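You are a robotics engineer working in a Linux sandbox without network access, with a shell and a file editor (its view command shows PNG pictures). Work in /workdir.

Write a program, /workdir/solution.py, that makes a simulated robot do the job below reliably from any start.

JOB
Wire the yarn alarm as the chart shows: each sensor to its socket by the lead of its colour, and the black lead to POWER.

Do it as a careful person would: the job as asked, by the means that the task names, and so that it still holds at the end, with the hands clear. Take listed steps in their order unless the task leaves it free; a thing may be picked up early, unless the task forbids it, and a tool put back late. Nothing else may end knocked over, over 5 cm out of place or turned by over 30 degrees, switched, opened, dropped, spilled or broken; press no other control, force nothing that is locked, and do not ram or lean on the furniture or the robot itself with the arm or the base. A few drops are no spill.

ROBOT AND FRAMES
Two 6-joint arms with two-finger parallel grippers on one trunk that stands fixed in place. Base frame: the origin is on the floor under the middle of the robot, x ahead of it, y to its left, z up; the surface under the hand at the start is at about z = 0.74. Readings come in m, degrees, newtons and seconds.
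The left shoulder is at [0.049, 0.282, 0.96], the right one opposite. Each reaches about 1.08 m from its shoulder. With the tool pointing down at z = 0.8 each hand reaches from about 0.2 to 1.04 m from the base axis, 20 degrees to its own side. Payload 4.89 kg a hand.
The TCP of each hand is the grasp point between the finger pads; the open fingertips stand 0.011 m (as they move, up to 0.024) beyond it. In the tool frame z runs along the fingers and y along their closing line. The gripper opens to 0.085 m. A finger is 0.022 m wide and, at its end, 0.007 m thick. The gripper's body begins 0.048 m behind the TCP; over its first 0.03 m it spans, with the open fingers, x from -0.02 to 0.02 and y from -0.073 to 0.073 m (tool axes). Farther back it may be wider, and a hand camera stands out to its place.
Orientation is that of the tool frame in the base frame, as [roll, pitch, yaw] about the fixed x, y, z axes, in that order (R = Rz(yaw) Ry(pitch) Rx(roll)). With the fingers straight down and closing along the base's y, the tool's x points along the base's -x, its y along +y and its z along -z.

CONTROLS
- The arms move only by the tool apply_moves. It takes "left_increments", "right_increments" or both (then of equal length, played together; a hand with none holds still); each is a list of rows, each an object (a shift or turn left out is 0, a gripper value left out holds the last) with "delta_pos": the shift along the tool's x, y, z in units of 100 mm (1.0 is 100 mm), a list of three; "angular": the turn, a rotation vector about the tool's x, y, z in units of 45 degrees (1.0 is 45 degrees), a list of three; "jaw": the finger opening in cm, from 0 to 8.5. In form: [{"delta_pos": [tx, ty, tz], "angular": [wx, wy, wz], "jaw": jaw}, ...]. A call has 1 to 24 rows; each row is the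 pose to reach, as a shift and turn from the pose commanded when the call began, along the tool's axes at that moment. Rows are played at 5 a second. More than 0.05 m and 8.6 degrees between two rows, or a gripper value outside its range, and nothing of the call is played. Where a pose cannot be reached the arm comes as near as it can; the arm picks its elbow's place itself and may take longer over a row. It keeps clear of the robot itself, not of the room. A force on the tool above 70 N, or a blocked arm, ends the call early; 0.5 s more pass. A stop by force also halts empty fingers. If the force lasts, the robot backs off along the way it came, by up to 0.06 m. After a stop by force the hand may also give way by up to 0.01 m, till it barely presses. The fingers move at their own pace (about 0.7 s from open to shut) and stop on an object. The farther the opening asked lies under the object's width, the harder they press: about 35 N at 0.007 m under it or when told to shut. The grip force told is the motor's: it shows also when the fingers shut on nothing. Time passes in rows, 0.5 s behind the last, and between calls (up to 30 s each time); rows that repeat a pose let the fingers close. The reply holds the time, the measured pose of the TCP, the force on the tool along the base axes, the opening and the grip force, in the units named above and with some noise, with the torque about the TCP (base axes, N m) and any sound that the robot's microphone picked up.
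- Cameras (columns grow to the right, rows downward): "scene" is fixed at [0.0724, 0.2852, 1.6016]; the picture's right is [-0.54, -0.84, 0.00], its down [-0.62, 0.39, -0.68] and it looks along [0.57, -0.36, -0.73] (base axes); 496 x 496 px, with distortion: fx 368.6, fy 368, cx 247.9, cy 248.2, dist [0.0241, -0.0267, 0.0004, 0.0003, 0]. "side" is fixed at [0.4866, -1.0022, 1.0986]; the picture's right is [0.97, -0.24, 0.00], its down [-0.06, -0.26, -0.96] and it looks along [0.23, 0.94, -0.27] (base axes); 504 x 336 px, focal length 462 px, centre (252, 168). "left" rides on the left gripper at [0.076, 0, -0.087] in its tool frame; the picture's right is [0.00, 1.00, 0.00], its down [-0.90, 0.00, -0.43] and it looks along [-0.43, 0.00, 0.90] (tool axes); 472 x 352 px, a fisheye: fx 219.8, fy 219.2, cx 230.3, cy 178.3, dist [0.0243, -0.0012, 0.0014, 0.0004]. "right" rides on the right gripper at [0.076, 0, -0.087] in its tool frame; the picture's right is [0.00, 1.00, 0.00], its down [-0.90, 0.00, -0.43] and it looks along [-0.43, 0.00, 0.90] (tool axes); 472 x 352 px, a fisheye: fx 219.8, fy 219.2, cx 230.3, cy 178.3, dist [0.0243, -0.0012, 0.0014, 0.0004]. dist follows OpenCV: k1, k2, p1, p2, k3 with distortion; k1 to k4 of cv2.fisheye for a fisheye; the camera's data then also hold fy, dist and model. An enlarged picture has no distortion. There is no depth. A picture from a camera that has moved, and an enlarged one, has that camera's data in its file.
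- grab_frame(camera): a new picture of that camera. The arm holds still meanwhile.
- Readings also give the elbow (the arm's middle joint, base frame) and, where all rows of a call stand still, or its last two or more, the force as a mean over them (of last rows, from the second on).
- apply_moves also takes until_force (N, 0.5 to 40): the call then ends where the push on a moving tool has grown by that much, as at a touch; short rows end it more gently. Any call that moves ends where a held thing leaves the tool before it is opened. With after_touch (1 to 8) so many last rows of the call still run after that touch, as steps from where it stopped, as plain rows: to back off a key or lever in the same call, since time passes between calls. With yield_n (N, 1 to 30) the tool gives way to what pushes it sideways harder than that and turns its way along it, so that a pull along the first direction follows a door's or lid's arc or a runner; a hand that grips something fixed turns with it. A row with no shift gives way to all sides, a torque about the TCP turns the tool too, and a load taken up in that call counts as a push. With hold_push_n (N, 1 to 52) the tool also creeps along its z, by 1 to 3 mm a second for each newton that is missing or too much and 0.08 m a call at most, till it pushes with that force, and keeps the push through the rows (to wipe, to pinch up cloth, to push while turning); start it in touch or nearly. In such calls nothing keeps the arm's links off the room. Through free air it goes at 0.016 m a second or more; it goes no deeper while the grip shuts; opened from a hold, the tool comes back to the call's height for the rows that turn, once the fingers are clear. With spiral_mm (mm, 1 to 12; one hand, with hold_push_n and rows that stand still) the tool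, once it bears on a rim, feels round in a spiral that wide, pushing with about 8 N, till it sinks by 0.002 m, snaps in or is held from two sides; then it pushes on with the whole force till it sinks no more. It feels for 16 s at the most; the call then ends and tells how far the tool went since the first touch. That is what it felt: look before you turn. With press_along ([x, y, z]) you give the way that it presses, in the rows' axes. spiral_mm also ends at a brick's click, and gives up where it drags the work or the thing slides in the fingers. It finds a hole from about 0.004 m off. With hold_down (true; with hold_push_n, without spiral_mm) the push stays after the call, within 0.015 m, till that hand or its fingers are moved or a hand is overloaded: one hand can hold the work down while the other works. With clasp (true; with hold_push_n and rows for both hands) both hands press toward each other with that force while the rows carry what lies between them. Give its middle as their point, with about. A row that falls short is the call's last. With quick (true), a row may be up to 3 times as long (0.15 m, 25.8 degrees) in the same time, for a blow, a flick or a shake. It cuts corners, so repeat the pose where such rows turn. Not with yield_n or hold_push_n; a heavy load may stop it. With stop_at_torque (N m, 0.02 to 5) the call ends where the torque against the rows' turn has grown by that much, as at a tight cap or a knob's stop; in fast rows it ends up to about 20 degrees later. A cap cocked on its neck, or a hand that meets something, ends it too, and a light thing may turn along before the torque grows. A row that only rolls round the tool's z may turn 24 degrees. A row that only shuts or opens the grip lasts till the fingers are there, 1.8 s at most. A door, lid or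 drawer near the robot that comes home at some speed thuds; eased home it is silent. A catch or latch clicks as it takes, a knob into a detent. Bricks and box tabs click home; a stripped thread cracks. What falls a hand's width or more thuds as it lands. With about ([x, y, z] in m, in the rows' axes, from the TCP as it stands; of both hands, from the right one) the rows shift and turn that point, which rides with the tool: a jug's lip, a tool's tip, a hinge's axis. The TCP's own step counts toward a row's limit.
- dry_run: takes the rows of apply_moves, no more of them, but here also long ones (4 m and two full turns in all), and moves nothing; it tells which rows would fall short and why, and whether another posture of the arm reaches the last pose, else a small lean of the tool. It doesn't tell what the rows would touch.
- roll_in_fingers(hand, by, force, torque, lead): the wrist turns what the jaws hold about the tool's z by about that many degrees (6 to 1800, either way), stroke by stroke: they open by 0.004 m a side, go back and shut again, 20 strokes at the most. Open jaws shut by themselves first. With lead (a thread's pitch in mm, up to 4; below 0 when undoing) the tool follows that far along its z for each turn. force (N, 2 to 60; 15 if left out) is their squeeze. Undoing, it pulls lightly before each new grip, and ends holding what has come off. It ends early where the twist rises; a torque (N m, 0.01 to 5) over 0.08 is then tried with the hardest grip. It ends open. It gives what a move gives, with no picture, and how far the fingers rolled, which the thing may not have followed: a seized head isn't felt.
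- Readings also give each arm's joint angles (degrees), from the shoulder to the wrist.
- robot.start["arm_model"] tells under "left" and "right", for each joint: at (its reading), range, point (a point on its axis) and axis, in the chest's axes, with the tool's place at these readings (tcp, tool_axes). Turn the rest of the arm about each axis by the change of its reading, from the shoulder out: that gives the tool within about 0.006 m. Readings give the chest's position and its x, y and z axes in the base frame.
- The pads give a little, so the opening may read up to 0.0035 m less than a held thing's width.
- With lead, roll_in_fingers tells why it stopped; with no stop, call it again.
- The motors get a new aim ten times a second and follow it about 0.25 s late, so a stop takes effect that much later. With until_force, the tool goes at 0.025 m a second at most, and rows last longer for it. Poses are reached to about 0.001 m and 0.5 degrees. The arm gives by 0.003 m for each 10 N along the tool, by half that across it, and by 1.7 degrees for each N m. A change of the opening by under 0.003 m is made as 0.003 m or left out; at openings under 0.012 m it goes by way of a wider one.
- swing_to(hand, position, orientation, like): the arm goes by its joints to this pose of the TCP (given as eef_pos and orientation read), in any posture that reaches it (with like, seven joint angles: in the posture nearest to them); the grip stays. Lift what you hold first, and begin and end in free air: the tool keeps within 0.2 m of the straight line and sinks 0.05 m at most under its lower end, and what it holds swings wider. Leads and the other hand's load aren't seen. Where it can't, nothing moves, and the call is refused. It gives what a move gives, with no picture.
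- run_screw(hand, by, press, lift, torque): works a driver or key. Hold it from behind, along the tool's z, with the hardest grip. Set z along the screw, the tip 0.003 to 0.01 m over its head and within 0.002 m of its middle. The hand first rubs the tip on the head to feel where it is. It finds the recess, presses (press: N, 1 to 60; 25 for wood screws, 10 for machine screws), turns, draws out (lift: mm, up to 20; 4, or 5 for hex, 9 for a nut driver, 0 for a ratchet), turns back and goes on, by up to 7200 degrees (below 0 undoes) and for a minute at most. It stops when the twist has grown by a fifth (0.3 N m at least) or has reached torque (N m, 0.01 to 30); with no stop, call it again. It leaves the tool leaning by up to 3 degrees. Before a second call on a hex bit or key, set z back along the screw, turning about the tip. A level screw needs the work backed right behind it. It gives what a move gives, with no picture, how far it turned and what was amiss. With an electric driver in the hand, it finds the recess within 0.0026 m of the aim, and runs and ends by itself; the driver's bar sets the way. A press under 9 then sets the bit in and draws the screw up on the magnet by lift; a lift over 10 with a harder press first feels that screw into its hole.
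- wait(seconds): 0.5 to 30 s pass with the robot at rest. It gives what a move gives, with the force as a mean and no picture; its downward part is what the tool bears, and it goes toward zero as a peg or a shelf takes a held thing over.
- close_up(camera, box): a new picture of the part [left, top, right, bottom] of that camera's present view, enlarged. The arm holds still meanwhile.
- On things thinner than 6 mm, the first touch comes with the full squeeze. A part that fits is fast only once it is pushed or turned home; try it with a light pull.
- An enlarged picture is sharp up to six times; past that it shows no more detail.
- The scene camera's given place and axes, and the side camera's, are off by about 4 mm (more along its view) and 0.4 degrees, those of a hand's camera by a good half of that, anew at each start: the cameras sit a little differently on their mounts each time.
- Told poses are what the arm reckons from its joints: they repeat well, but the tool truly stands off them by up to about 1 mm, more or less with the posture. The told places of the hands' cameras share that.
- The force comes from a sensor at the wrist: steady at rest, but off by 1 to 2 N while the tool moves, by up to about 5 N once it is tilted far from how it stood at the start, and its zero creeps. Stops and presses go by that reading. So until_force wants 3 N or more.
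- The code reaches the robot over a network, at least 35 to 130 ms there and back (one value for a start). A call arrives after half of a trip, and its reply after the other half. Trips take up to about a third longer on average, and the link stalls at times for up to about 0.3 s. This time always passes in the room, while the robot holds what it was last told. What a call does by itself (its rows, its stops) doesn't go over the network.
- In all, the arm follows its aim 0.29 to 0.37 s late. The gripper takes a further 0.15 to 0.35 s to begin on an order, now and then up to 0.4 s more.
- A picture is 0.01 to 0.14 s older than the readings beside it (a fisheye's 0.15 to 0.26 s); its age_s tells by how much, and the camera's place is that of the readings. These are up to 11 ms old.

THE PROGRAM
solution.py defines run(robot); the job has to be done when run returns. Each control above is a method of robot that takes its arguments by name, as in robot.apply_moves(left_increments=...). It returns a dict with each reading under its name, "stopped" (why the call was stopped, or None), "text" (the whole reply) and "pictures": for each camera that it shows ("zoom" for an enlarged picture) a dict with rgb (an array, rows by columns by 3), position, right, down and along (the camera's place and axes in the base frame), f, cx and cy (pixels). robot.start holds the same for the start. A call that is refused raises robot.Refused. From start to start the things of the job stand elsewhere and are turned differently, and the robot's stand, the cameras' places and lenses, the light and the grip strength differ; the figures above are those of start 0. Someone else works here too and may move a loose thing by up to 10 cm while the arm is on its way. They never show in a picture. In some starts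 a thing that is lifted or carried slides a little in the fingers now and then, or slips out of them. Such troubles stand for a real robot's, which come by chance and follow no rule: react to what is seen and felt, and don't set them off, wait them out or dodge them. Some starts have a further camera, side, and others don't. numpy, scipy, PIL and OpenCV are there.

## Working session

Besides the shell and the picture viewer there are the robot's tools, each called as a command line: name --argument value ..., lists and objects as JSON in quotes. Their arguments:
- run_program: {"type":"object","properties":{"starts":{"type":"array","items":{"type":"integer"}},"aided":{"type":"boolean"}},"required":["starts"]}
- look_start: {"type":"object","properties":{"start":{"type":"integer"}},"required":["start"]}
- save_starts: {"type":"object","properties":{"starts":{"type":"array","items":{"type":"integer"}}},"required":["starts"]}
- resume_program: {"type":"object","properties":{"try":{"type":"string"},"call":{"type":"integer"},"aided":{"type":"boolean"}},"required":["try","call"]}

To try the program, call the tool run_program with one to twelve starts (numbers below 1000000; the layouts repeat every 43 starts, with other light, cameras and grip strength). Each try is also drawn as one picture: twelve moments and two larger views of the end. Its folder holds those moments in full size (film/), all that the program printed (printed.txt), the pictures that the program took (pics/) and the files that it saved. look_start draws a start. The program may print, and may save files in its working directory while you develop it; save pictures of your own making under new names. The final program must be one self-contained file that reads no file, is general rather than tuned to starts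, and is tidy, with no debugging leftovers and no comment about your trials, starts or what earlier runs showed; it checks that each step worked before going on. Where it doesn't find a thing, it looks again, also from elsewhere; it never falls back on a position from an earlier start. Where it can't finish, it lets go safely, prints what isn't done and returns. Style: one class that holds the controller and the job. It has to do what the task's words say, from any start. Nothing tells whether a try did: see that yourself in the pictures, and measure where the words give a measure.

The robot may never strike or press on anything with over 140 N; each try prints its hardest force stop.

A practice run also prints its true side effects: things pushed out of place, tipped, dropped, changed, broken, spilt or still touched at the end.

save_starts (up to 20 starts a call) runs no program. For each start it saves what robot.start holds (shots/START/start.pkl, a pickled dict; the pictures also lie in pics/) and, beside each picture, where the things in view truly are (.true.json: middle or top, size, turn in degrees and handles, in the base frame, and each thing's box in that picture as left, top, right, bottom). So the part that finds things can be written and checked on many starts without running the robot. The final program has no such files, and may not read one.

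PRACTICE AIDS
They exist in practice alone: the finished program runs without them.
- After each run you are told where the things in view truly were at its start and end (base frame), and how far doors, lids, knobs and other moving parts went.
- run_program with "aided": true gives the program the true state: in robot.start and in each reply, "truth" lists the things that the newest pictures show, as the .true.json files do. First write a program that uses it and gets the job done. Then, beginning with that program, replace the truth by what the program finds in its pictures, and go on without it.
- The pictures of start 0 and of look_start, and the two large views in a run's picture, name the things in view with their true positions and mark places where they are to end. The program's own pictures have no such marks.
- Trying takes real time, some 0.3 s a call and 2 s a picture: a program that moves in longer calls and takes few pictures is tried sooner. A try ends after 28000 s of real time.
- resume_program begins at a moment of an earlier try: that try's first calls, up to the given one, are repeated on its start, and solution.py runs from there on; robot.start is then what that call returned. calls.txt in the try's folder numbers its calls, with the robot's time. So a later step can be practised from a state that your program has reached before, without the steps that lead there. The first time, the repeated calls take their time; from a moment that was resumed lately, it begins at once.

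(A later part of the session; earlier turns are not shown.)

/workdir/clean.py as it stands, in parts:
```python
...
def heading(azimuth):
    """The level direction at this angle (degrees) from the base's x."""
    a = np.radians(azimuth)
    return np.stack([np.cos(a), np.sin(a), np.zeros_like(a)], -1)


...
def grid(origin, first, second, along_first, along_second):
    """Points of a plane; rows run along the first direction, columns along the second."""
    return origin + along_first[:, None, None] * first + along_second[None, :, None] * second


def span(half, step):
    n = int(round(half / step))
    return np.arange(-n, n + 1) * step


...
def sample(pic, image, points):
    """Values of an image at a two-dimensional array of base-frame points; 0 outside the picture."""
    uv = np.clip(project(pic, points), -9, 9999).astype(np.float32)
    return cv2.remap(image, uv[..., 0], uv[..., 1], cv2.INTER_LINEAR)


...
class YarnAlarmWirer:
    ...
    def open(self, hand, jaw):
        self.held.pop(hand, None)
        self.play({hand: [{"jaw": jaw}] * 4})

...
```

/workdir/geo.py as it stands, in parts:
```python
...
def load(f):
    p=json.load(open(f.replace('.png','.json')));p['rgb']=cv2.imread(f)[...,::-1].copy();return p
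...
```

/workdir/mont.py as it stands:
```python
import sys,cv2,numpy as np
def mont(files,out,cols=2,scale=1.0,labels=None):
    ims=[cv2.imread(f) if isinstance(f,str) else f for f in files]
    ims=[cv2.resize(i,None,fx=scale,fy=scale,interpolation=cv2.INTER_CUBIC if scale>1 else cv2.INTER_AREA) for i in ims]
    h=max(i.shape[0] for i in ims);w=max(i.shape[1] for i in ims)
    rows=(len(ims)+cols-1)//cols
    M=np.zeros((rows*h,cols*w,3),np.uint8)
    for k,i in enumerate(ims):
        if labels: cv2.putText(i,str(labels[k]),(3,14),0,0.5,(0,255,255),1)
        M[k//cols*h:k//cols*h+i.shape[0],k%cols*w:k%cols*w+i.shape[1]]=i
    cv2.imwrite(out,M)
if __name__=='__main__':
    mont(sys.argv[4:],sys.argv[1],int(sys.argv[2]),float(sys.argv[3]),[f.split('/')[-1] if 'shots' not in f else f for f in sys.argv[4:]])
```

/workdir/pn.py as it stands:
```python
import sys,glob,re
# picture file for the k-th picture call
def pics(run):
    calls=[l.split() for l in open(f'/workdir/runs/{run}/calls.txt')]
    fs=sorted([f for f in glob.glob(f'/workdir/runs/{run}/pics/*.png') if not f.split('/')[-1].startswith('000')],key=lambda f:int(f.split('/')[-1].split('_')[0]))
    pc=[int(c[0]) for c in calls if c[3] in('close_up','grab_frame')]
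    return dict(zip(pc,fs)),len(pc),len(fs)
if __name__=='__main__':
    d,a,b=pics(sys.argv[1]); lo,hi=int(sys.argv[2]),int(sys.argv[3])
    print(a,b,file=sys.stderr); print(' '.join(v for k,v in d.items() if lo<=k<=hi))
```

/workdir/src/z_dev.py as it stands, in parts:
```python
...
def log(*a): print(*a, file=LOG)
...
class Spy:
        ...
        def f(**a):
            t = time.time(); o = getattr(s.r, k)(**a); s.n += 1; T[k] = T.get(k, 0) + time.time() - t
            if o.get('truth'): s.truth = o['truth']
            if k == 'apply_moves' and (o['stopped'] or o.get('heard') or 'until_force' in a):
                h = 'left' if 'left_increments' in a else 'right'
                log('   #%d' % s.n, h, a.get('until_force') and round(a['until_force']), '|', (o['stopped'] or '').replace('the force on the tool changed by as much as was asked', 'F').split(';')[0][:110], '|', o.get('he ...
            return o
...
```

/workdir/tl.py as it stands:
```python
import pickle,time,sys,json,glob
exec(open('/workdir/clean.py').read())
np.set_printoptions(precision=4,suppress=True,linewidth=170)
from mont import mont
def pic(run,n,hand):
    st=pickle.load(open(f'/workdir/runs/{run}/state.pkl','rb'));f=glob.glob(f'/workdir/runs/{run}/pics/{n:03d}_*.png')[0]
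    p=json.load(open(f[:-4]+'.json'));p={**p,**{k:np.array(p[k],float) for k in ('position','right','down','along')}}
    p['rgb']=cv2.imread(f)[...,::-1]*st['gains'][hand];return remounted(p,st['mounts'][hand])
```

run_program --starts '[44,45,47,48,49,50,52,53,55,56,57,58]'

```text
start 44: the program ran to its end; ended at 884 s after 499 calls; force stops 0; side effects: none; picture: runs/022_start44/film.png
truly, at the start (base frame, m): red lead middle [0.624, -0.405, 0.743]; red plug middle [0.638, -0.297, 0.746], turned 154.0 degrees; red plug middle [0.683, -0.313, 0.746], turned 2.0 degrees; yellow lead middle [0.866, 0.322, 0.743]; yellow plug middle [0.794, 0.24, 0.746], turned 135.0 degrees; yellow plug middle [0.836, 0.217, 0.746], turned 135.0 degrees; blue lead middle [0.684, 0.265, 0.743]; blue plug middle [0.618, 0.178, 0.746], turned 148.0 degrees; blue plug middle [0.662, 0.158, 0.746], turned -17.0 degrees; green lead middle [0.865, 0.214, 0.743]; green plug middle [0.787, 0.141, 0.746], turned -34.0 degrees; green plug middle [0.825, 0.112, 0.746], turned 137.0 degrees; orange lead middle [0.781, -0.446, 0.743]; orange plug middle [0.73, -0.349, 0.746], turned -171.0 degrees; orange plug middle [0.776, -0.337, 0.746], turned 174.0 degrees; power lead middle [0.834, -0.444, 0.744]
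truly, at the end (base frame, m): red lead middle [0.738, 0.031, 0.858]; red plug middle [0.791, 0.036, 0.801], turned 7.0 degrees; red plug middle [0.679, -0.034, 0.791], turned 139.0 degrees; yellow lead middle [0.757, 0.038, 0.821]; yellow plug middle [0.679, 0.01, 0.791], turned 178.0 degrees; yellow plug middle [0.791, -0.032, 0.801], turned 49.0 degrees; blue lead middle [0.763, -0.143, 0.827]; blue plug middle [0.791, -0.1, 0.801], turned 170.0 degrees; blue plug middle [0.679, -0.122, 0.791], turned 43.0 degrees; green lead middle [0.754, -0.198, 0.813]; green plug middle [0.791, -0.168, 0.801], turned 167.0 degrees; green plug middle [0.679, -0.166, 0.791], turned 58.0 degrees; orange lead middle [0.765, -0.145, 0.839]; orange plug middle [0.791, -0.236, 0.801], turned 8.0 degrees; orange plug middle [0.679, -0.078, 0.791], turned 127.0 degrees; power lead middle [0.774, -0.319, 0.782]
All leads are plugged in.
seated 11

start 45: the program ran to its end; ended at 1122 s after 607 calls; force stops 0; side effects: none; picture: runs/022_start45/film.png
truly, at the start (base frame, m): red lead middle [0.619, -0.367, 0.744]; red plug middle [0.608, -0.258, 0.746], turned -5.0 degrees; red plug middle [0.657, -0.264, 0.746], turned -6.0 degrees; yellow lead middle [0.936, 0.244, 0.743]; yellow plug middle [0.861, 0.165, 0.746], turned 136.0 degrees; yellow plug middle [0.902, 0.14, 0.746], turned 142.0 degrees; blue lead middle [0.618, 0.321, 0.743]; blue plug middle [0.61, 0.212, 0.746], turned -180.0 degrees; blue plug middle [0.658, 0.219, 0.746], turned 16.0 degrees; green lead middle [0.743, 0.359, 0.743]; green plug middle [0.698, 0.259, 0.746], turned -7.0 degrees; green plug middle [0.745, 0.249, 0.746], turned 149.0 degrees; orange lead middle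 [0.665, -0.425, 0.743]; orange plug middle [0.71, -0.327, 0.746], turned 111.0 degrees; orange plug middle [0.749, -0.354, 0.746], turned 121.0 degrees; power lead middle [0.837, -0.415, 0.742]
truly, at the end (base frame, m): red lead middle [0.733, 0.086, 0.85]; red plug middle [0.791, 0.086, 0.801], turned 16.0 degrees; red plug middle [0.679, 0.016, 0.791], turned 123.0 degrees; yellow lead middle [0.764, 0.086, 0.819]; yellow plug middle [0.679, 0.06, 0.791], turned -179.0 degrees; yellow plug middle [0.791, 0.018, 0.801], turned 40.0 degrees; blue lead middle [0.726, -0.026, 0.861]; blue plug middle [0.679, -0.072, 0.791], turned 51.0 degrees; blue plug middle [0.791, -0.05, 0.801], turned 170.0 degrees; green lead middle [0.745, -0.129, 0.802]; green plug middle [0.791, -0.118, 0.801], turned 170.0 degrees; green plug middle [0.679, -0.116, 0.791], turned 50.0 degrees; orange lead middle [0.729, -0.107, 0.876]; orange plug middle [0.679, -0.028, 0.791], turned 122.0 degrees; orange plug middle [0.791, -0.186, 0.801], turned 6.0 degrees; power lead middle [0.773, -0.27, 0.784]
red lead: the red plug does not go home in its sensor
red lead: the red plug does not go home in its sensor
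All leads are plugged in.
seated 11

start 47: the program ran to its end; ended at 1276 s after 709 calls; force stops 0; side effects: none; picture: runs/022_start47/film.png
truly, at the start (base frame, m): red lead middle [0.636, -0.378, 0.741]; red plug middle [0.669, -0.273, 0.746], turned -30.0 degrees; red plug middle [0.71, -0.298, 0.746], turned -30.0 degrees; yellow lead middle [0.868, 0.411, 0.743]; yellow plug middle [0.878, 0.302, 0.746], turned 174.0 degrees; yellow plug middle [0.923, 0.316, 0.746], turned -169.0 degrees; blue lead middle [0.698, 0.373, 0.743]; blue plug middle [0.679, 0.265, 0.746], turned 175.0 degrees; blue plug middle [0.727, 0.267, 0.746], turned 10.0 degrees; green lead middle [0.813, 0.351, 0.743]; green plug middle [0.784, 0.245, 0.746], turned 1.0 degrees; green plug middle [0.831, 0.243, 0.746], turned 145.0 degrees; orange lead middle [0.805, -0.372, 0.743]; orange plug middle [0.758, -0.274, 0.746], turned -173.0 degrees; orange plug middle [0.804, -0.263, 0.746], turned 173.0 degrees; power lead middle [0.892, -0.36, 0.742]
truly, at the end (base frame, m): red lead middle [0.822, 0.055, 0.852]; red plug middle [0.841, 0.136, 0.801], turned 22.0 degrees; red plug middle [0.729, 0.066, 0.791], turned 134.0 degrees; yellow lead middle [0.818, 0.119, 0.814]; yellow plug middle [0.729, 0.11, 0.791], turned 174.0 degrees; yellow plug middle [0.841, 0.067, 0.801], turned 49.0 degrees; blue lead middle [0.768, 0.022, 0.838]; blue plug middle [0.729, -0.022, 0.791], turned 46.0 degrees; blue plug middle [0.841, 0.0, 0.801], turned 175.0 degrees; green lead middle [0.782, -0.024, 0.844]; green plug middle [0.729, -0.066, 0.791], turned 60.0 degrees; green plug middle [0.841, -0.068, 0.801], turned 170.0 degrees; orange lead middle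 [0.778, -0.058, 0.876]; orange plug middle [0.729, 0.022, 0.791], turned 122.0 degrees; orange plug middle [0.841, -0.136, 0.801], turned 11.0 degrees; power lead middle [0.823, -0.219, 0.782]
red lead: the red plug does not go home in its sensor
red lead: the red plug does not find its sensor
All leads are plugged in.
seated 11

start 48: the program ran to its end; ended at 1094 s after 621 calls; force stops 0; side effects: none; picture: runs/022_start48/film.png
truly, at the start (base frame, m): red lead middle [0.723, -0.439, 0.743]; red plug middle [0.73, -0.33, 0.746], turned 158.0 degrees; red plug middle [0.776, -0.343, 0.746], turned 6.0 degrees; yellow lead middle [0.976, 0.308, 0.743]; yellow plug middle [0.912, 0.219, 0.746], turned 144.0 degrees; yellow plug middle [0.956, 0.2, 0.746], turned 150.0 degrees; blue lead middle [0.698, 0.319, 0.742]; blue plug middle [0.725, 0.213, 0.746], turned -153.0 degrees; blue plug middle [0.767, 0.235, 0.746], turned -153.0 degrees; green lead middle [0.844, 0.306, 0.743]; green plug middle [0.818, 0.199, 0.746], turned 3.0 degrees; green plug middle [0.866, 0.198, 0.746], turned 160.0 degrees; orange lead middle [0.877, -0.431, 0.743]; orange plug middle [0.837, -0.33, 0.746], turned -177.0 degrees; orange plug middle [0.884, -0.322, 0.746], turned 170.0 degrees; power lead middle [0.945, -0.402, 0.742]
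truly, at the end (base frame, m): red lead middle [0.846, 0.077, 0.809]; red plug middle [0.891, 0.086, 0.801], turned 8.0 degrees; red plug middle [0.779, 0.016, 0.791], turned 140.0 degrees; yellow lead middle [0.861, 0.095, 0.842]; yellow plug middle [0.779, 0.06, 0.791], turned 58.0 degrees; yellow plug middle [0.891, 0.018, 0.801], turned -108.0 degrees; blue lead middle [0.862, -0.093, 0.828]; blue plug middle [0.891, -0.05, 0.801], turned 160.0 degrees; blue plug middle [0.779, -0.072, 0.791], turned 46.0 degrees; green lead middle [0.854, -0.157, 0.809]; green plug middle [0.891, -0.118, 0.801], turned 170.0 degrees; green plug middle [0.779, -0.116, 0.791], turned 45.0 degrees; orange lead middle [0.827, -0.109, 0.875]; orange plug middle [0.779, -0.028, 0.791], turned 123.0 degrees; orange plug middle [0.891, -0.186, 0.801], turned 7.0 degrees; power lead middle [0.875, -0.268, 0.782]
All leads are plugged in.
seated 11

start 49: the program ran to its end; ended at 865 s after 486 calls; force stops 0; side effects: none; picture: runs/022_start49/film.png
truly, at the start (base frame, m): red lead middle [0.743, -0.354, 0.743]; red plug middle [0.738, -0.244, 0.746], turned 164.0 degrees; red plug middle [0.785, -0.253, 0.746], turned 12.0 degrees; yellow lead middle [0.923, 0.406, 0.743]; yellow plug middle [0.902, 0.298, 0.746], turned 169.0 degrees; yellow plug middle [0.95, 0.3, 0.746], turned 175.0 degrees; blue lead middle [0.726, 0.376, 0.743]; blue plug middle [0.709, 0.268, 0.746], turned 176.0 degrees; blue plug middle [0.757, 0.271, 0.746], turned 11.0 degrees; green lead middle [0.807, 0.371, 0.743]; green plug middle [0.795, 0.262, 0.746], turned 11.0 degrees; green plug middle [0.843, 0.267, 0.746], turned 167.0 degrees; orange lead middle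 [0.972, -0.304, 0.743]; orange plug middle [0.94, -0.2, 0.746], turned 177.0 degrees; orange plug middle [0.987, -0.196, 0.746], turned 60.0 degrees; power lead middle [0.942, -0.366, 0.744]
truly, at the end (base frame, m): red lead middle [0.837, 0.133, 0.856]; red plug middle [0.891, 0.136, 0.801], turned 10.0 degrees; red plug middle [0.779, 0.066, 0.791], turned 137.0 degrees; yellow lead middle [0.856, 0.139, 0.82]; yellow plug middle [0.779, 0.11, 0.791], turned 171.0 degrees; yellow plug middle [0.891, 0.068, 0.801], turned 51.0 degrees; blue lead middle [0.862, -0.043, 0.828]; blue plug middle [0.891, 0.0, 0.801], turned 168.0 degrees; blue plug middle [0.779, -0.022, 0.791], turned 44.0 degrees; green lead middle [0.845, -0.08, 0.802]; green plug middle [0.891, -0.068, 0.801], turned 171.0 degrees; green plug middle [0.779, -0.066, 0.791], turned 52.0 degrees; orange lead middle [0.863, -0.044, 0.839]; orange plug middle [0.891, -0.136, 0.801], turned 9.0 degrees; orange plug middle [0.779, 0.022, 0.791], turned 129.0 degrees; power lead middle [0.872, -0.221, 0.781]
All leads are plugged in.
seated 11

start 50: the program ran to its end; ended at 991 s after 538 calls; force stops 0; side effects: none; picture: runs/022_start50/film.png
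truly, at the start (base frame, m): red lead middle [0.684, -0.4, 0.743]; red plug middle [0.621, -0.313, 0.746], turned -158.0 degrees; red plug middle [0.664, -0.291, 0.746], turned -159.0 degrees; yellow lead middle [0.86, 0.292, 0.743]; yellow plug middle [0.814, 0.192, 0.746], turned 155.0 degrees; yellow plug middle [0.861, 0.182, 0.746], turned 161.0 degrees; blue lead middle [0.67, 0.32, 0.743]; blue plug middle [0.627, 0.22, 0.746], turned 155.0 degrees; blue plug middle [0.674, 0.211, 0.746], turned 6.0 degrees; green lead middle [0.737, 0.351, 0.743]; green plug middle [0.711, 0.245, 0.746], turned 2.0 degrees; green plug middle [0.759, 0.244, 0.746], turned 168.0 degrees; orange lead middle [0.72, -0.43, 0.743]; orange plug middle [0.716, -0.32, 0.747], turned -39.0 degrees; orange plug middle [0.764, -0.33, 0.746], turned 159.0 degrees; power lead middle [0.877, -0.428, 0.742]
truly, at the end (base frame, m): red lead middle [0.754, 0.015, 0.841]; red plug middle [0.679, 0.016, 0.791], turned 131.0 degrees; red plug middle [0.791, 0.086, 0.801], turned 1.0 degrees; yellow lead middle [0.768, 0.076, 0.815]; yellow plug middle [0.679, 0.06, 0.791], turned 169.0 degrees; yellow plug middle [0.791, 0.017, 0.801], turned 49.0 degrees; blue lead middle [0.729, -0.019, 0.84]; blue plug middle [0.679, -0.072, 0.791], turned 43.0 degrees; blue plug middle [0.791, -0.05, 0.801], turned 179.0 degrees; green lead middle [0.753, -0.152, 0.814]; green plug middle [0.791, -0.118, 0.801], turned 172.0 degrees; green plug middle [0.679, -0.116, 0.791], turned 49.0 degrees; orange lead middle [0.768, -0.097, 0.831]; orange plug middle [0.791, -0.186, 0.801], turned 18.0 degrees; orange plug middle [0.679, -0.028, 0.791], turned 122.0 degrees; power lead middle [0.772, -0.272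, 0.783]
All leads are plugged in.
seated 11

start 52: the program ran to its end; ended at 993 s after 588 calls; force stops 0; side effects: none; picture: runs/022_start52/film.png
truly, at the start (base frame, m): red lead middle [0.707, -0.339, 0.743]; red plug middle [0.683, -0.232, 0.746], turned 174.0 degrees; red plug middle [0.731, -0.232, 0.746], turned 22.0 degrees; yellow lead middle [0.873, 0.428, 0.744]; yellow plug middle [0.889, 0.327, 0.746], turned 22.0 degrees; yellow plug middle [0.934, 0.33, 0.746], turned 23.0 degrees; blue lead middle [0.667, 0.439, 0.743]; blue plug middle [0.661, 0.329, 0.746], turned -178.0 degrees; blue plug middle [0.708, 0.338, 0.746], turned 17.0 degrees; green lead middle [0.798, 0.454, 0.744]; green plug middle [0.763, 0.343, 0.746], turned 176.0 degrees; green plug middle [0.814, 0.353, 0.746], turned 169.0 degrees; orange lead middle [0.848, -0.299, 0.743]; orange plug middle [0.779, -0.214, 0.746], turned -160.0 degrees; orange plug middle [0.822, -0.192, 0.746], turned -174.0 degrees; power lead middle [0.918, -0.327, 0.743]
truly, at the end (base frame, m): red lead middle [0.804, 0.114, 0.844]; red plug middle [0.729, 0.115, 0.791], turned 130.0 degrees; red plug middle [0.841, 0.186, 0.801], turned 11.0 degrees; yellow lead middle [0.799, 0.181, 0.813]; yellow plug middle [0.729, 0.16, 0.791], turned -179.0 degrees; yellow plug middle [0.841, 0.118, 0.801], turned 40.0 degrees; blue lead middle [0.819, 0.008, 0.827]; blue plug middle [0.841, 0.05, 0.801], turned 168.0 degrees; blue plug middle [0.729, 0.028, 0.791], turned 42.0 degrees; green lead middle [0.786, 0.025, 0.819]; green plug middle [0.729, -0.016, 0.791], turned 56.0 degrees; green plug middle [0.841, -0.018, 0.801], turned 173.0 degrees; orange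 lead middle [0.784, -0.004, 0.878]; orange plug middle [0.729, 0.072, 0.791], turned 121.0 degrees; orange plug middle [0.841, -0.086, 0.801], turned 11.0 degrees; power lead middle [0.822, -0.171, 0.783]
red lead: the red plug does not go home in its sensor
All leads are plugged in.
seated 11

start 53: the program ran to its end; ended at 1161 s after 659 calls; force stops 0; side effects: none; picture: runs/022_start53/film.png
truly, at the start (base frame, m): red lead middle [0.655, -0.436, 0.743]; red plug middle [0.674, -0.327, 0.746], turned -24.0 degrees; red plug middle [0.732, -0.355, 0.746], turned -33.0 degrees; yellow lead middle [1.012, 0.272, 0.743]; yellow plug middle [0.936, 0.194, 0.746], turned 135.0 degrees; yellow plug middle [0.976, 0.169, 0.746], turned 141.0 degrees; blue lead middle [0.682, 0.317, 0.743]; blue plug middle [0.657, 0.211, 0.746], turned 172.0 degrees; blue plug middle [0.705, 0.21, 0.746], turned 7.0 degrees; green lead middle [0.827, 0.33, 0.743]; green plug middle [0.788, 0.228, 0.746], turned -4.0 degrees; green plug middle [0.835, 0.221, 0.746], turned 152.0 degrees; orange lead middle [0.73, -0.376, 0.743]; orange plug middle [0.743, -0.267, 0.746], turned 146.0 degrees; orange plug middle [0.788, -0.283, 0.746], turned 104.0 degrees; power lead middle [0.901, -0.403, 0.742]
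truly, at the end (base frame, m): red lead middle [0.798, 0.07, 0.802]; red plug middle [0.841, 0.086, 0.801], turned 12.0 degrees; red plug middle [0.729, 0.016, 0.791], turned 136.0 degrees; yellow lead middle [0.791, 0.079, 0.801]; yellow plug middle [0.841, 0.018, 0.801], turned -89.0 degrees; yellow plug middle [0.729, 0.06, 0.791], turned 43.0 degrees; blue lead middle [0.813, -0.093, 0.828]; blue plug middle [0.841, -0.05, 0.801], turned 168.0 degrees; blue plug middle [0.729, -0.072, 0.791], turned 42.0 degrees; green lead middle [0.803, -0.152, 0.814]; green plug middle [0.841, -0.118, 0.801], turned 171.0 degrees; green plug middle [0.729, -0.116, 0.791], turned 49.0 degrees; orange lead middle [0.781, -0.105, 0.877]; orange plug middle [0.729, -0.028, 0.791], turned 117.0 degrees; orange plug middle [0.841, -0.186, 0.801], turned 11.0 degrees; power lead middle [0.823, -0.269, 0.782]
yellow lead: the yellow plug does not find its socket
All leads are plugged in.
seated 11

start 55: the program ran to its end; ended at 995 s after 575 calls; force stops 0; side effects: none; picture: runs/022_start55/film.png
truly, at the start (base frame, m): red lead middle [0.674, -0.434, 0.743]; red plug middle [0.64, -0.322, 0.746], turned 27.0 degrees; red plug middle [0.693, -0.333, 0.746], turned 175.0 degrees; yellow lead middle [0.857, 0.311, 0.743]; yellow plug middle [0.814, 0.21, 0.746], turned 157.0 degrees; yellow plug middle [0.861, 0.201, 0.746], turned 163.0 degrees; blue lead middle [0.65, 0.28, 0.743]; blue plug middle [0.636, 0.172, 0.746], turned 178.0 degrees; blue plug middle [0.684, 0.176, 0.746], turned 13.0 degrees; green lead middle [0.728, 0.359, 0.743]; green plug middle [0.729, 0.249, 0.746], turned 18.0 degrees; green plug middle [0.776, 0.26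, 0.746], turned 174.0 degrees; orange lead middle [0.758, -0.462, 0.743]; orange plug middle [0.734, -0.362, 0.746], turned 26.0 degrees; orange plug middle [0.781, -0.35, 0.746], turned 168.0 degrees; power lead middle [0.849, -0.42, 0.742]
truly, at the end (base frame, m): red lead middle [0.753, 0.015, 0.853]; red plug middle [0.679, 0.016, 0.791], turned 131.0 degrees; red plug middle [0.791, 0.086, 0.801], turned 7.0 degrees; yellow lead middle [0.768, 0.073, 0.813]; yellow plug middle [0.679, 0.06, 0.791], turned 168.0 degrees; yellow plug middle [0.791, 0.017, 0.801], turned 53.0 degrees; blue lead middle [0.726, -0.023, 0.849]; blue plug middle [0.679, -0.072, 0.791], turned 51.0 degrees; blue plug middle [0.791, -0.05, 0.801], turned 170.0 degrees; green lead middle [0.732, -0.074, 0.849]; green plug middle [0.679, -0.116, 0.791], turned 61.0 degrees; green plug middle [0.791, -0.118, 0.801], turned 169.0 degrees; orange lead middle [0.729, -0.107, 0.876]; orange plug middle [0.679, -0.028, 0.791], turned 122.0 degrees; orange plug middle [0.791, -0.186, 0.801], turned 7.0 degrees; power lead middle [0.773, -0.269, 0.781]
red lead: the red plug does not go home in its sensor
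All leads are plugged in.
seated 11

start 56: the program ran to its end; ended at 930 s after 507 calls; force stops 0; side effects: none; picture: runs/022_start56/film.png
truly, at the start (base frame, m): red lead middle [0.692, -0.383, 0.743]; red plug middle [0.634, -0.29, 0.746], turned -166.0 degrees; red plug middle [0.679, -0.274, 0.746], turned 39.0 degrees; yellow lead middle [0.899, 0.261, 0.743]; yellow plug middle [0.843, 0.167, 0.746], turned 149.0 degrees; yellow plug middle [0.889, 0.152, 0.746], turned 155.0 degrees; blue lead middle [0.658, 0.352, 0.743]; blue plug middle [0.615, 0.252, 0.746], turned 162.0 degrees; blue plug middle [0.662, 0.243, 0.746], turned -3.0 degrees; green lead middle [0.798, 0.35, 0.743]; green plug middle [0.738, 0.259, 0.746], turned -16.0 degrees; green plug middle [0.783, 0.242, 0.746], turned 140.0 degrees; orange lead middle [0.772, -0.348, 0.743]; orange plug middle [0.742, -0.243, 0.746], turned 177.0 degrees; orange plug middle [0.79, -0.24, 0.746], turned 164.0 degrees; power lead middle [0.861, -0.375, 0.742]
truly, at the end (base frame, m): red lead middle [0.74, 0.139, 0.846]; red plug middle [0.791, 0.136, 0.801], turned 9.0 degrees; red plug middle [0.679, 0.066, 0.791], turned 138.0 degrees; yellow lead middle [0.769, 0.124, 0.811]; yellow plug middle [0.679, 0.11, 0.791], turned 172.0 degrees; yellow plug middle [0.791, 0.068, 0.801], turned 50.0 degrees; blue lead middle [0.771, -0.042, 0.826]; blue plug middle [0.791, 0.0, 0.801], turned 168.0 degrees; blue plug middle [0.679, -0.022, 0.791], turned 42.0 degrees; green lead middle [0.736, -0.026, 0.815]; green plug middle [0.679, -0.066, 0.791], turned 61.0 degrees; green plug middle [0.791, -0.068, 0.801], turned 169.0 degrees; orange lead middle [0.77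, -0.044, 0.827]; orange plug middle [0.791, -0.136, 0.801], turned 10.0 degrees; orange plug middle [0.679, 0.022, 0.791], turned 128.0 degrees; power lead middle [0.773, -0.22, 0.783]
All leads are plugged in.
seated 11

start 57: the program ran to its end; ended at 1138 s after 637 calls; force stops 0; side effects: none; picture: runs/022_start57/film.png
truly, at the start (base frame, m): red lead middle [0.651, -0.313, 0.743]; red plug middle [0.612, -0.208, 0.746], turned 168.0 degrees; red plug middle [0.66, -0.207, 0.746], turned 30.0 degrees; yellow lead middle [0.933, 0.391, 0.743]; yellow plug middle [0.862, 0.308, 0.746], turned 139.0 degrees; yellow plug middle [0.904, 0.285, 0.746], turned 145.0 degrees; blue lead middle [0.638, 0.454, 0.743]; blue plug middle [0.612, 0.348, 0.746], turned 171.0 degrees; blue plug middle [0.66, 0.347, 0.746], turned 7.0 degrees; green lead middle [0.769, 0.435, 0.743]; green plug middle [0.735, 0.331, 0.746], turned -1.0 degrees; green plug middle [0.782, 0.327, 0.746], turned 155.0 degrees; orange lead middle [0.74, -0.298, 0.743]; orange plug middle [0.735, -0.187, 0.746], turned 168.0 degrees; orange plug middle [0.782, -0.198, 0.746], turned 157.0 degrees; power lead middle [0.853, -0.323, 0.742]
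truly, at the end (base frame, m): red lead middle [0.755, 0.114, 0.842]; red plug middle [0.679, 0.116, 0.791], turned 128.0 degrees; red plug middle [0.791, 0.186, 0.801], turned 11.0 degrees; yellow lead middle [0.765, 0.192, 0.851]; yellow plug middle [0.679, 0.16, 0.791], turned 54.0 degrees; yellow plug middle [0.791, 0.118, 0.801], turned -119.0 degrees; blue lead middle [0.768, 0.007, 0.828]; blue plug middle [0.791, 0.05, 0.801], turned 169.0 degrees; blue plug middle [0.679, 0.028, 0.791], turned 52.0 degrees; green lead middle [0.736, 0.024, 0.817]; green plug middle [0.679, -0.016, 0.791], turned 60.0 degrees; green plug middle [0.791, -0.018, 0.801], turned 172.0 degrees; orange lead middle [0.736, -0.003, 0.878]; orange plug middle [0.679, 0.071, 0.791], turned 120.0 degrees; orange plug middle [0.791, -0.086, 0.801], turned 9.0 degrees; power lead middle [0.772, -0.17, 0.782]
All leads are plugged in.
seated 11

start 58: the program ran to its end; ended at 1144 s after 609 calls; force stops 0; side effects: ya red lead a is still touched; ya red lead b is still touched; ya red lead is still touched; picture: runs/022_start58/film.png
truly, at the start (base frame, m): red lead middle [0.734, -0.393, 0.744]; red plug middle [0.67, -0.305, 0.746], turned 27.0 degrees; red plug middle [0.712, -0.285, 0.746], turned 25.0 degrees; yellow lead middle [0.91, 0.373, 0.743]; yellow plug middle [0.863, 0.274, 0.746], turned 154.0 degrees; yellow plug middle [0.91, 0.263, 0.746], turned 160.0 degrees; blue lead middle [0.705, 0.385, 0.744]; blue plug middle [0.678, 0.279, 0.746], turned 178.0 degrees; blue plug middle [0.726, 0.278, 0.746], turned 178.0 degrees; green lead middle [0.726, 0.32, 0.743]; green plug middle [0.723, 0.21, 0.746], turned 17.0 degrees;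 green plug middle [0.77, 0.219, 0.746], turned 166.0 degrees; orange lead middle [0.773, -0.399, 0.743]; orange plug middle [0.773, -0.269, 0.746], turned 37.0 degrees; orange plug middle [0.822, -0.327, 0.746], turned 179.0 degrees; power lead middle [0.912, -0.377, 0.742]
truly, at the end (base frame, m): red lead middle [0.779, 0.217, 0.933]; red plug middle [0.841, 0.137, 0.844], turned -167.0 degrees; red plug middle [0.782, 0.316, 0.911], turned -30.0 degrees; yellow lead middle [0.812, 0.135, 0.822]; yellow plug middle [0.729, 0.11, 0.791], turned 170.0 degrees; yellow plug middle [0.841, 0.068, 0.801], turned 52.0 degrees; blue lead middle [0.821, -0.042, 0.825]; blue plug middle [0.841, 0.0, 0.801], turned 170.0 degrees; blue plug middle [0.729, -0.022, 0.791], turned 41.0 degrees; green lead middle [0.786, -0.026, 0.815]; green plug middle [0.729, -0.066, 0.791], turned 64.0 degrees; green plug middle [0.841, -0.068, 0.801], turned 171.0 degrees; orange lead middle [0.82, -0.044, 0.828]; orange plug middle [0.841, -0.136, 0.801], turned 9.0 degrees; orange plug middle [0.729, 0.022, 0.791], turned 128.0 degrees; power lead middle [0.912, -0.377, 0.742]
red lead: the red plug does not go home in its sensor
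red lead: the red plug does not go home in its sensor
red lead: the red plug does not go home in its sensor
red lead: the red plug does not go home in its sensor
red lead: the red plug does not go home in its sensor
red lead: the red plug does not go home in its sensor
red lead: the red plug does not go home in its sensor
seated 8
```

```bash
cd /workdir; cp clean.py good_022.py; cat > ev.sh <<'E'
#!/bin/bash
# notable events of a run
for d in runs/$1_start*; do echo "== $d"; grep -E "pop|thud|!!|TIGHT|SHORT|unplug|inspect|come_to|put_down|CABLE|POOR|press_shoulder|left the tool|Traceback|PECKS ([5-9]|[12][0-9]|0)" $d/log.txt | sed -E 's/ \[\[.*//; s/ F \[.*//' | cut -c1-${2:-110}; done
E
chmod +x ev.sh; ./ev.sh 022
```

```text
== runs/022_start44
   #307 CABLE ('orange', 'sensor') [0.1535 0.9881 0.    ]
#483 t=872 inspect
!! All leads are plugged in.
== runs/022_start45
   #46 grip left [ 7.5  0.3 26.8] ang 64.8 POOR 0.0127 
#46 t=93 put_down left yellow
   #329 CABLE ('orange', 'sensor') [ 0.3677 -0.9299 -0.    ]
#428 t=816 press_shoulder right ('red', 'sensor') 10.0
   #438 right None |  | pop [0.7822, 0.085, 0.8676]
!! red lead: the red plug does not go home in its sensor
   #444 CABLE ('red', 'sensor') [0.9799 0.1995 0.    ]
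#462 t=885 press_shoulder right ('red', 'sensor') 10.0
   #472 right None |  | pop [0.7821, 0.0849, 0.8684]
!! red lead: the red plug does not go home in its sensor
   #478 CABLE ('red', 'sensor') [0.9897 0.1433 0.    ]
   #484 CABLE ('red', 'sensor') [0.9884 0.1516 0.    ]
#529 t=1016 inspect
#591 t=1109 inspect
!! All leads are plugged in.
== runs/022_start47
#408 t=762 press_shoulder right ('red', 'sensor') 10.0
   #418 right None |  | pop [0.8317, 0.1347, 0.8678]
!! red lead: the red plug does not go home in its sensor
   #424 CABLE ('red', 'sensor') [0.9634 0.2681 0.    ]
   #430 CABLE ('red', 'sensor') [0.971 0.239 0.   ]
   PECKS 20 ('red', 'sensor') right
!! red lead: the red plug does not find its sensor
   #571 CABLE ('red', 'sensor') [0.1868 0.9824 0.    ]
   #577 CABLE ('red', 'sensor') [0.2028 0.9792 0.    ]
   #583 CABLE ('red', 'sensor') [0.3619 0.9322 0.    ]
   #589 CABLE ('red', 'sensor') [ 0.3528 -0.9357 -0.    ]
   #595 CABLE ('red', 'sensor') [-0.5049  0.8632  0.    ]
   TIGHT #597 right [22. 22. 22. 19. 15. 10.  3. -2.  2.]
#636 t=1180 inspect
#693 t=1264 inspect
!! All leads are plugged in.
== runs/022_start48
   #46 grip left [12.7  0.2 19.7] ang 91.7 POOR 0.0129 
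#46 t=89 put_down left yellow
#206 t=376 press_shoulder right ('green', 'socket') 10.0
#212 t=390 press_shoulder right ('green', 'socket') 10.0
   #274 left None |  | pop [0.8417, -0.0421, 0.9893]
#297 t=547 inspect
#314 t=571 come_to ('yellow', 'socket')
#322 t=584 unplug ('yellow', 'sensor')
#322 t=584 come_to ('yellow', 'sensor')
   #330 left None |  | pop [0.8821, 0.0206, 0.8633]
#392 t=714 inspect
#597 t=1065 press_shoulder right ('black', 'socket') 10.0
#605 t=1082 inspect
!! All leads are plugged in.
== runs/022_start49
   #306 CABLE ('orange', 'sensor') [ 0.382  -0.9242 -0.    ]
#470 t=853 inspect
!! All leads are plugged in.
== runs/022_start50
#79 t=158 press_shoulder right ('yellow', 'sensor') 10.0
   PECKS 5 ('blue', 'socket') right
#274 t=525 press_shoulder right ('blue', 'socket') 0.0
   #402 CABLE ('red', 'sensor') [-0.6103  0.7922  0.    ]
   #408 CABLE ('red', 'sensor') [-0.6365  0.7713  0.    ]
   #414 CABLE ('red', 'sensor') [-0.6454  0.7639  0.    ]
   #420 CABLE ('red', 'sensor') [-0.6507  0.7593  0.    ]
#522 t=978 inspect
!! All leads are plugged in.
== runs/022_start52
   PECKS 5 ('yellow', 'sensor') right
   #139 grip left [ 7.2 -0.8 26.2] ang 66.3 POOR 0.0127 
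#139 t=243 put_down left green
#448 t=783 press_shoulder right ('red', 'sensor') 10.0
   #458 right None |  | pop [0.8319, 0.1831, 0.8682]
!! red lead: the red plug does not go home in its sensor
   #464 CABLE ('red', 'sensor') [0.9555 0.295  0.    ]
   #470 CABLE ('red', 'sensor') [0.967  0.2547 0.    ]
   #476 CABLE ('red', 'sensor') [0.9716 0.2365 0.    ]
#517 t=910 inspect
#572 t=982 inspect
!! All leads are plugged in.
== runs/022_start53
   #46 grip left [-16.3   0.4  15.8] ang -115.0 POOR 0.0127 
#46 t=91 put_down left yellow
   PECKS 20 ('yellow', 'socket') left
!! yellow lead: the yellow plug does not find its socket
#202 t=358 unplug ('yellow', 'sensor')
#202 t=358 come_to ('yellow', 'sensor')
   #210 left None |  | pop [0.8309, 0.0193, 0.8642]
#276 t=500 inspect
#643 t=1149 inspect
!! All leads are plugged in.
== runs/022_start55
   #278 grip right [ 1.2  1.4 36.8] ang 34.7 POOR 0.0128 
#278 t=499 put_down right orange
#425 t=760 press_shoulder right ('red', 'sensor') 10.0
   #435 right None |  | pop [0.7832, 0.0858, 0.8677]
!! red lead: the red plug does not go home in its sensor
   #441 CABLE ('red', 'sensor') [0.9819 0.1892 0.    ]
   #447 CABLE ('red', 'sensor') [ 0.103  -0.9947 -0.    ]
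   #453 CABLE ('red', 'sensor') [-0.6229  0.7823  0.    ]
#499 t=897 inspect
#551 t=967 press_shoulder right ('black', 'socket') 10.0
#559 t=984 inspect
!! All leads are plugged in.
== runs/022_start56
   #377 CABLE ('red', 'sensor') [-0.5744  0.8186  0.    ]
   #383 CABLE ('red', 'sensor') [-0.5738  0.819   0.    ]
   #389 CABLE ('red', 'sensor') [-0.5851  0.8109  0.    ]
   #395 CABLE ('red', 'sensor') [-0.5931  0.8051  0.    ]
   #401 CABLE ('red', 'sensor') [-0.3178  0.9482  0.    ]
#491 t=918 inspect
!! All leads are plugged in.
== runs/022_start57
   #46 grip left [ 7.9  0.3 26.5] ang 64.7 POOR 0.0127 
#46 t=91 put_down left yellow
   #283 left None |  | pop [0.7402, 0.0592, 0.991]
#304 t=564 inspect
#321 t=589 come_to ('yellow', 'socket')
#329 t=604 unplug ('yellow', 'sensor')
#329 t=604 come_to ('yellow', 'sensor')
   #337 left None |  | pop [0.7816, 0.1187, 0.8638]
   PECKS 5 ('yellow', 'sensor') right
#415 t=764 inspect
#621 t=1125 inspect
!! All leads are plugged in.
== runs/022_start58
#408 t=741 press_shoulder right ('red', 'sensor') 10.0
   #418 right None |  | pop [0.8316, 0.1351, 0.8682]
!! red lead: the red plug does not go home in its sensor
   #424 CABLE ('red', 'sensor') [0.9586 0.2849 0.    ]
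#442 t=807 press_shoulder right ('red', 'sensor') 10.0
   #452 right None |  | pop [0.8311, 0.1352, 0.8683]
!! red lead: the red plug does not go home in its sensor
#471 t=866 press_shoulder right ('red', 'sensor') 10.0
   #481 right None |  | pop [0.8314, 0.1342, 0.8674]
!! red lead: the red plug does not go home in its sensor
#502 t=928 press_shoulder right ('red', 'sensor') 10.0
   #512 right None |  | pop [0.8314, 0.1349, 0.8681]
!! red lead: the red plug does not go home in its sensor
   #518 CABLE ('red', 'sensor') [0.9814 0.192  0.    ]
   #524 CABLE ('red', 'sensor') [0.9802 0.1981 0.    ]
#542 t=1005 press_shoulder right ('red', 'sensor') 10.0
   #552 right None |  | pop [0.8315, 0.1349, 0.8677]
!! red lead: the red plug does not go home in its sensor
#570 t=1061 press_shoulder right ('red', 'sensor') 10.0
   #580 right None |  | pop [0.8312, 0.1341, 0.8679]
!! red lead: the red plug does not go home in its sensor
#598 t=1118 press_shoulder right ('red', 'sensor') 10.0
   #608 right None |  | pop [0.8308, 0.1348, 0.8677]
!! red lead: the red plug does not go home in its sensor
```

```bash
cd /workdir && python3 pn.py 022_start58 380 545 | tr ' ' '\n' | wc -l; python3 mont.py v/a.png 7 0.5 $(python3 pn.py 022_start58 385 556)
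```

```text
24129 129
129 129
```

View /workdir/v/a.png

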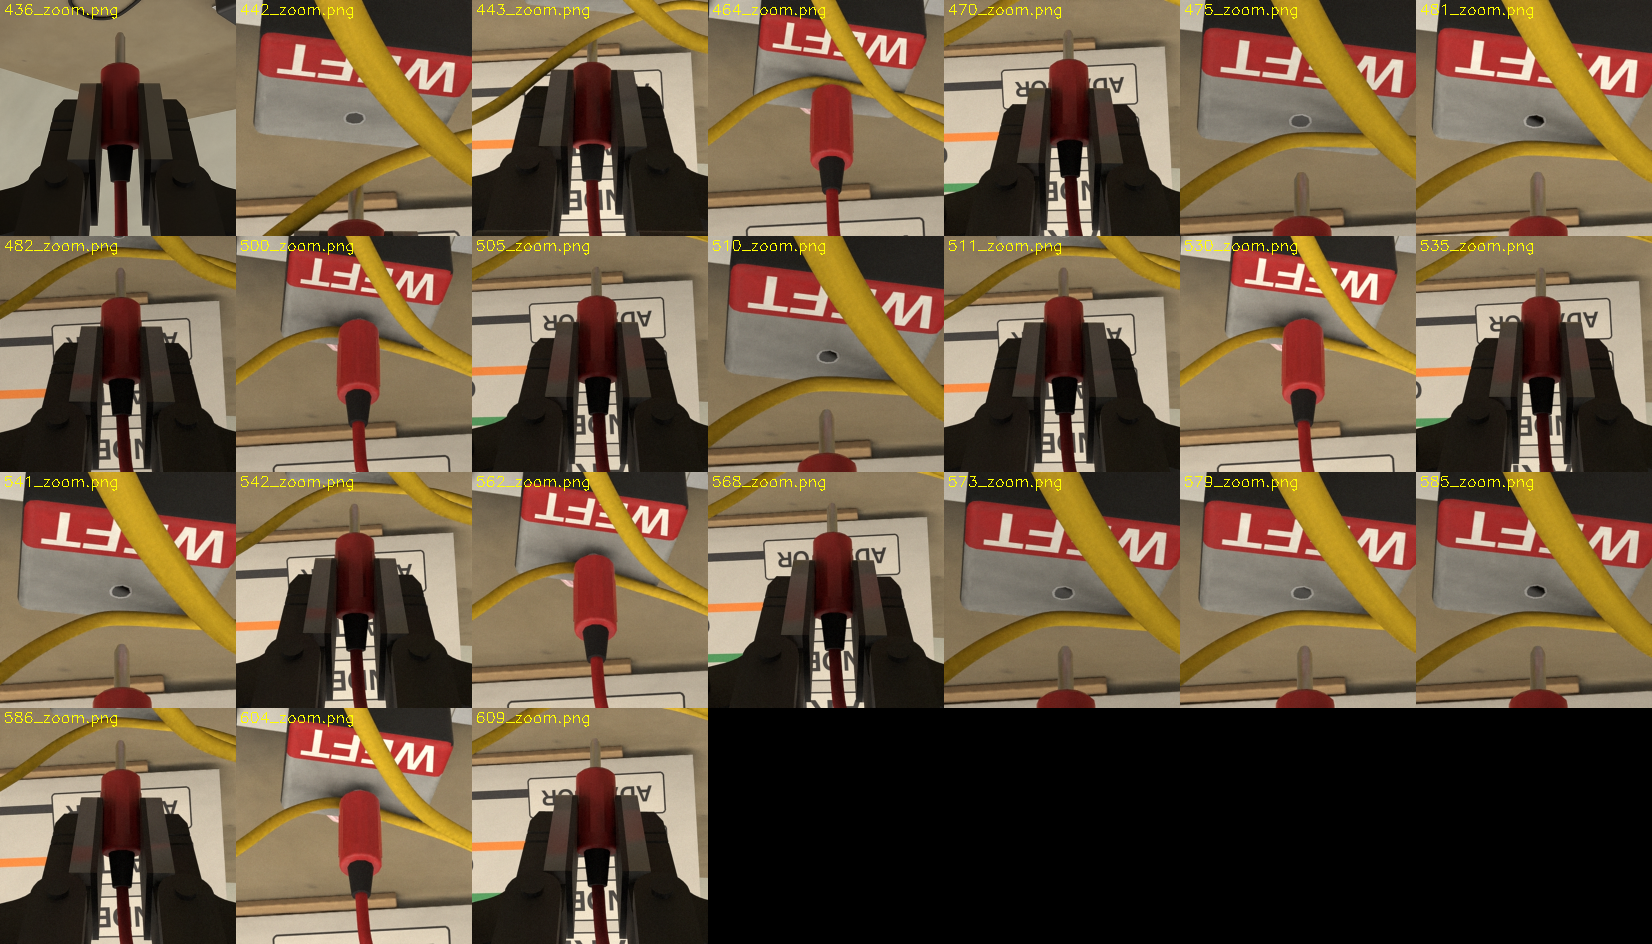

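```bash
cd /workdir && cat > ov.py <<'E'
import sys,re,pn
from tl import *
def overview(run,colour,hand='left'):
    L=open(f'runs/{run}/log.txt').read(); m=re.search(r'#(\d+) t=\d+ pick_up '+colour,L)
    if not m: return np.zeros((10,10,3),np.uint8)
    d,_,_=pn.pics(run); f=next(f for k,f in d.items() if k>int(m[1]) and f.endswith(hand+'.png'))
    st=pickle.load(open(f'runs/{run}/state.pkl','rb')); p=pic(run,int(f.split('/')[-1].split('_')[0]),hand)
    pl=grid(st['origin']+[.06,0,.06],-heading(0),-heading(90),span(.12,.0014),span(.2,.0014))
    return np.clip(sample(p,p['rgb'].astype(np.float32),pl),0,255).astype(np.uint8)[...,::-1].copy()
if __name__=='__main__':
    runs=sorted(d.split('/')[-1] for d in glob.glob(f'runs/{sys.argv[1]}_start*')); ims=[];lab=[]
    for r in runs:
        for c in sys.argv[2:]:
            c,h=(c+':left').split(':')[:2]
            ims.append(overview(r,c,h));lab.append(r[9:]+' before '+c)
    mont(ims,'v/a.png',6,1,lab)
E
python3 ov.py 022 green blue red
```

```text
(no output)
```

View /workdir/v/a.png

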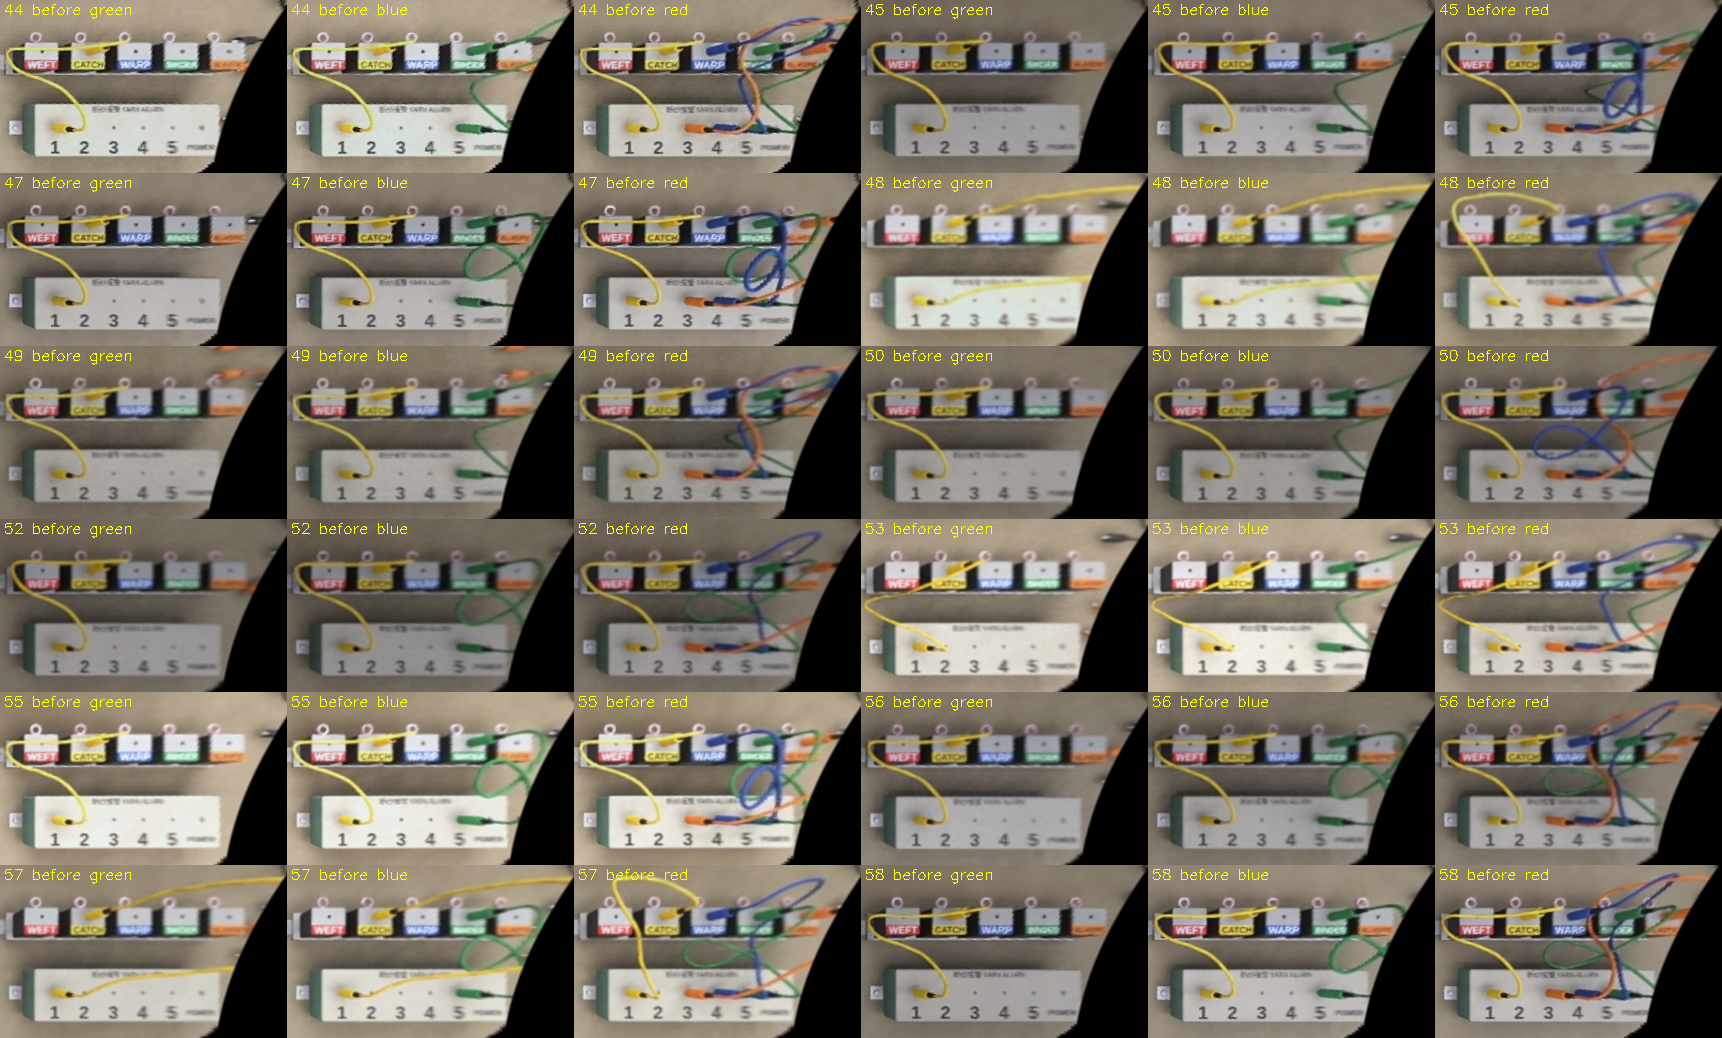

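```bash
cd /workdir && cat > cb.py <<'E'
import sys,re,pn,cv2,numpy as np
from mont import mont
ims=[];lab=[]
for r in sys.argv[2:]:
    L=open(f'runs/{r}/log.txt').read(); d,_,_=pn.pics(r); seen=set()
    for m in re.finditer(r"#(\d+) CABLE \('"+sys.argv[1]+r"', '\w+'\) \[(.*?)\]",L):
        n=int(m[1]); nxt=min(k for k in d if k>n); w=np.array(m[2].split(),float)
        for k,t in ((n,'%.1f %.1f'%tuple(w[:2])),(nxt,'after')):
            if k in seen: lab[-1]=f'{r[9:]} #{k} {t}'; continue
            seen.add(k); ims.append(cv2.imread(d[k]));lab.append(f'{r[9:]} #{k} {t}')
mont(ims,'v/a.png',8,.42,lab)
E
python3 cb.py red 022_start{45,47,50,52,55,56}
```

```text
(no output)
```

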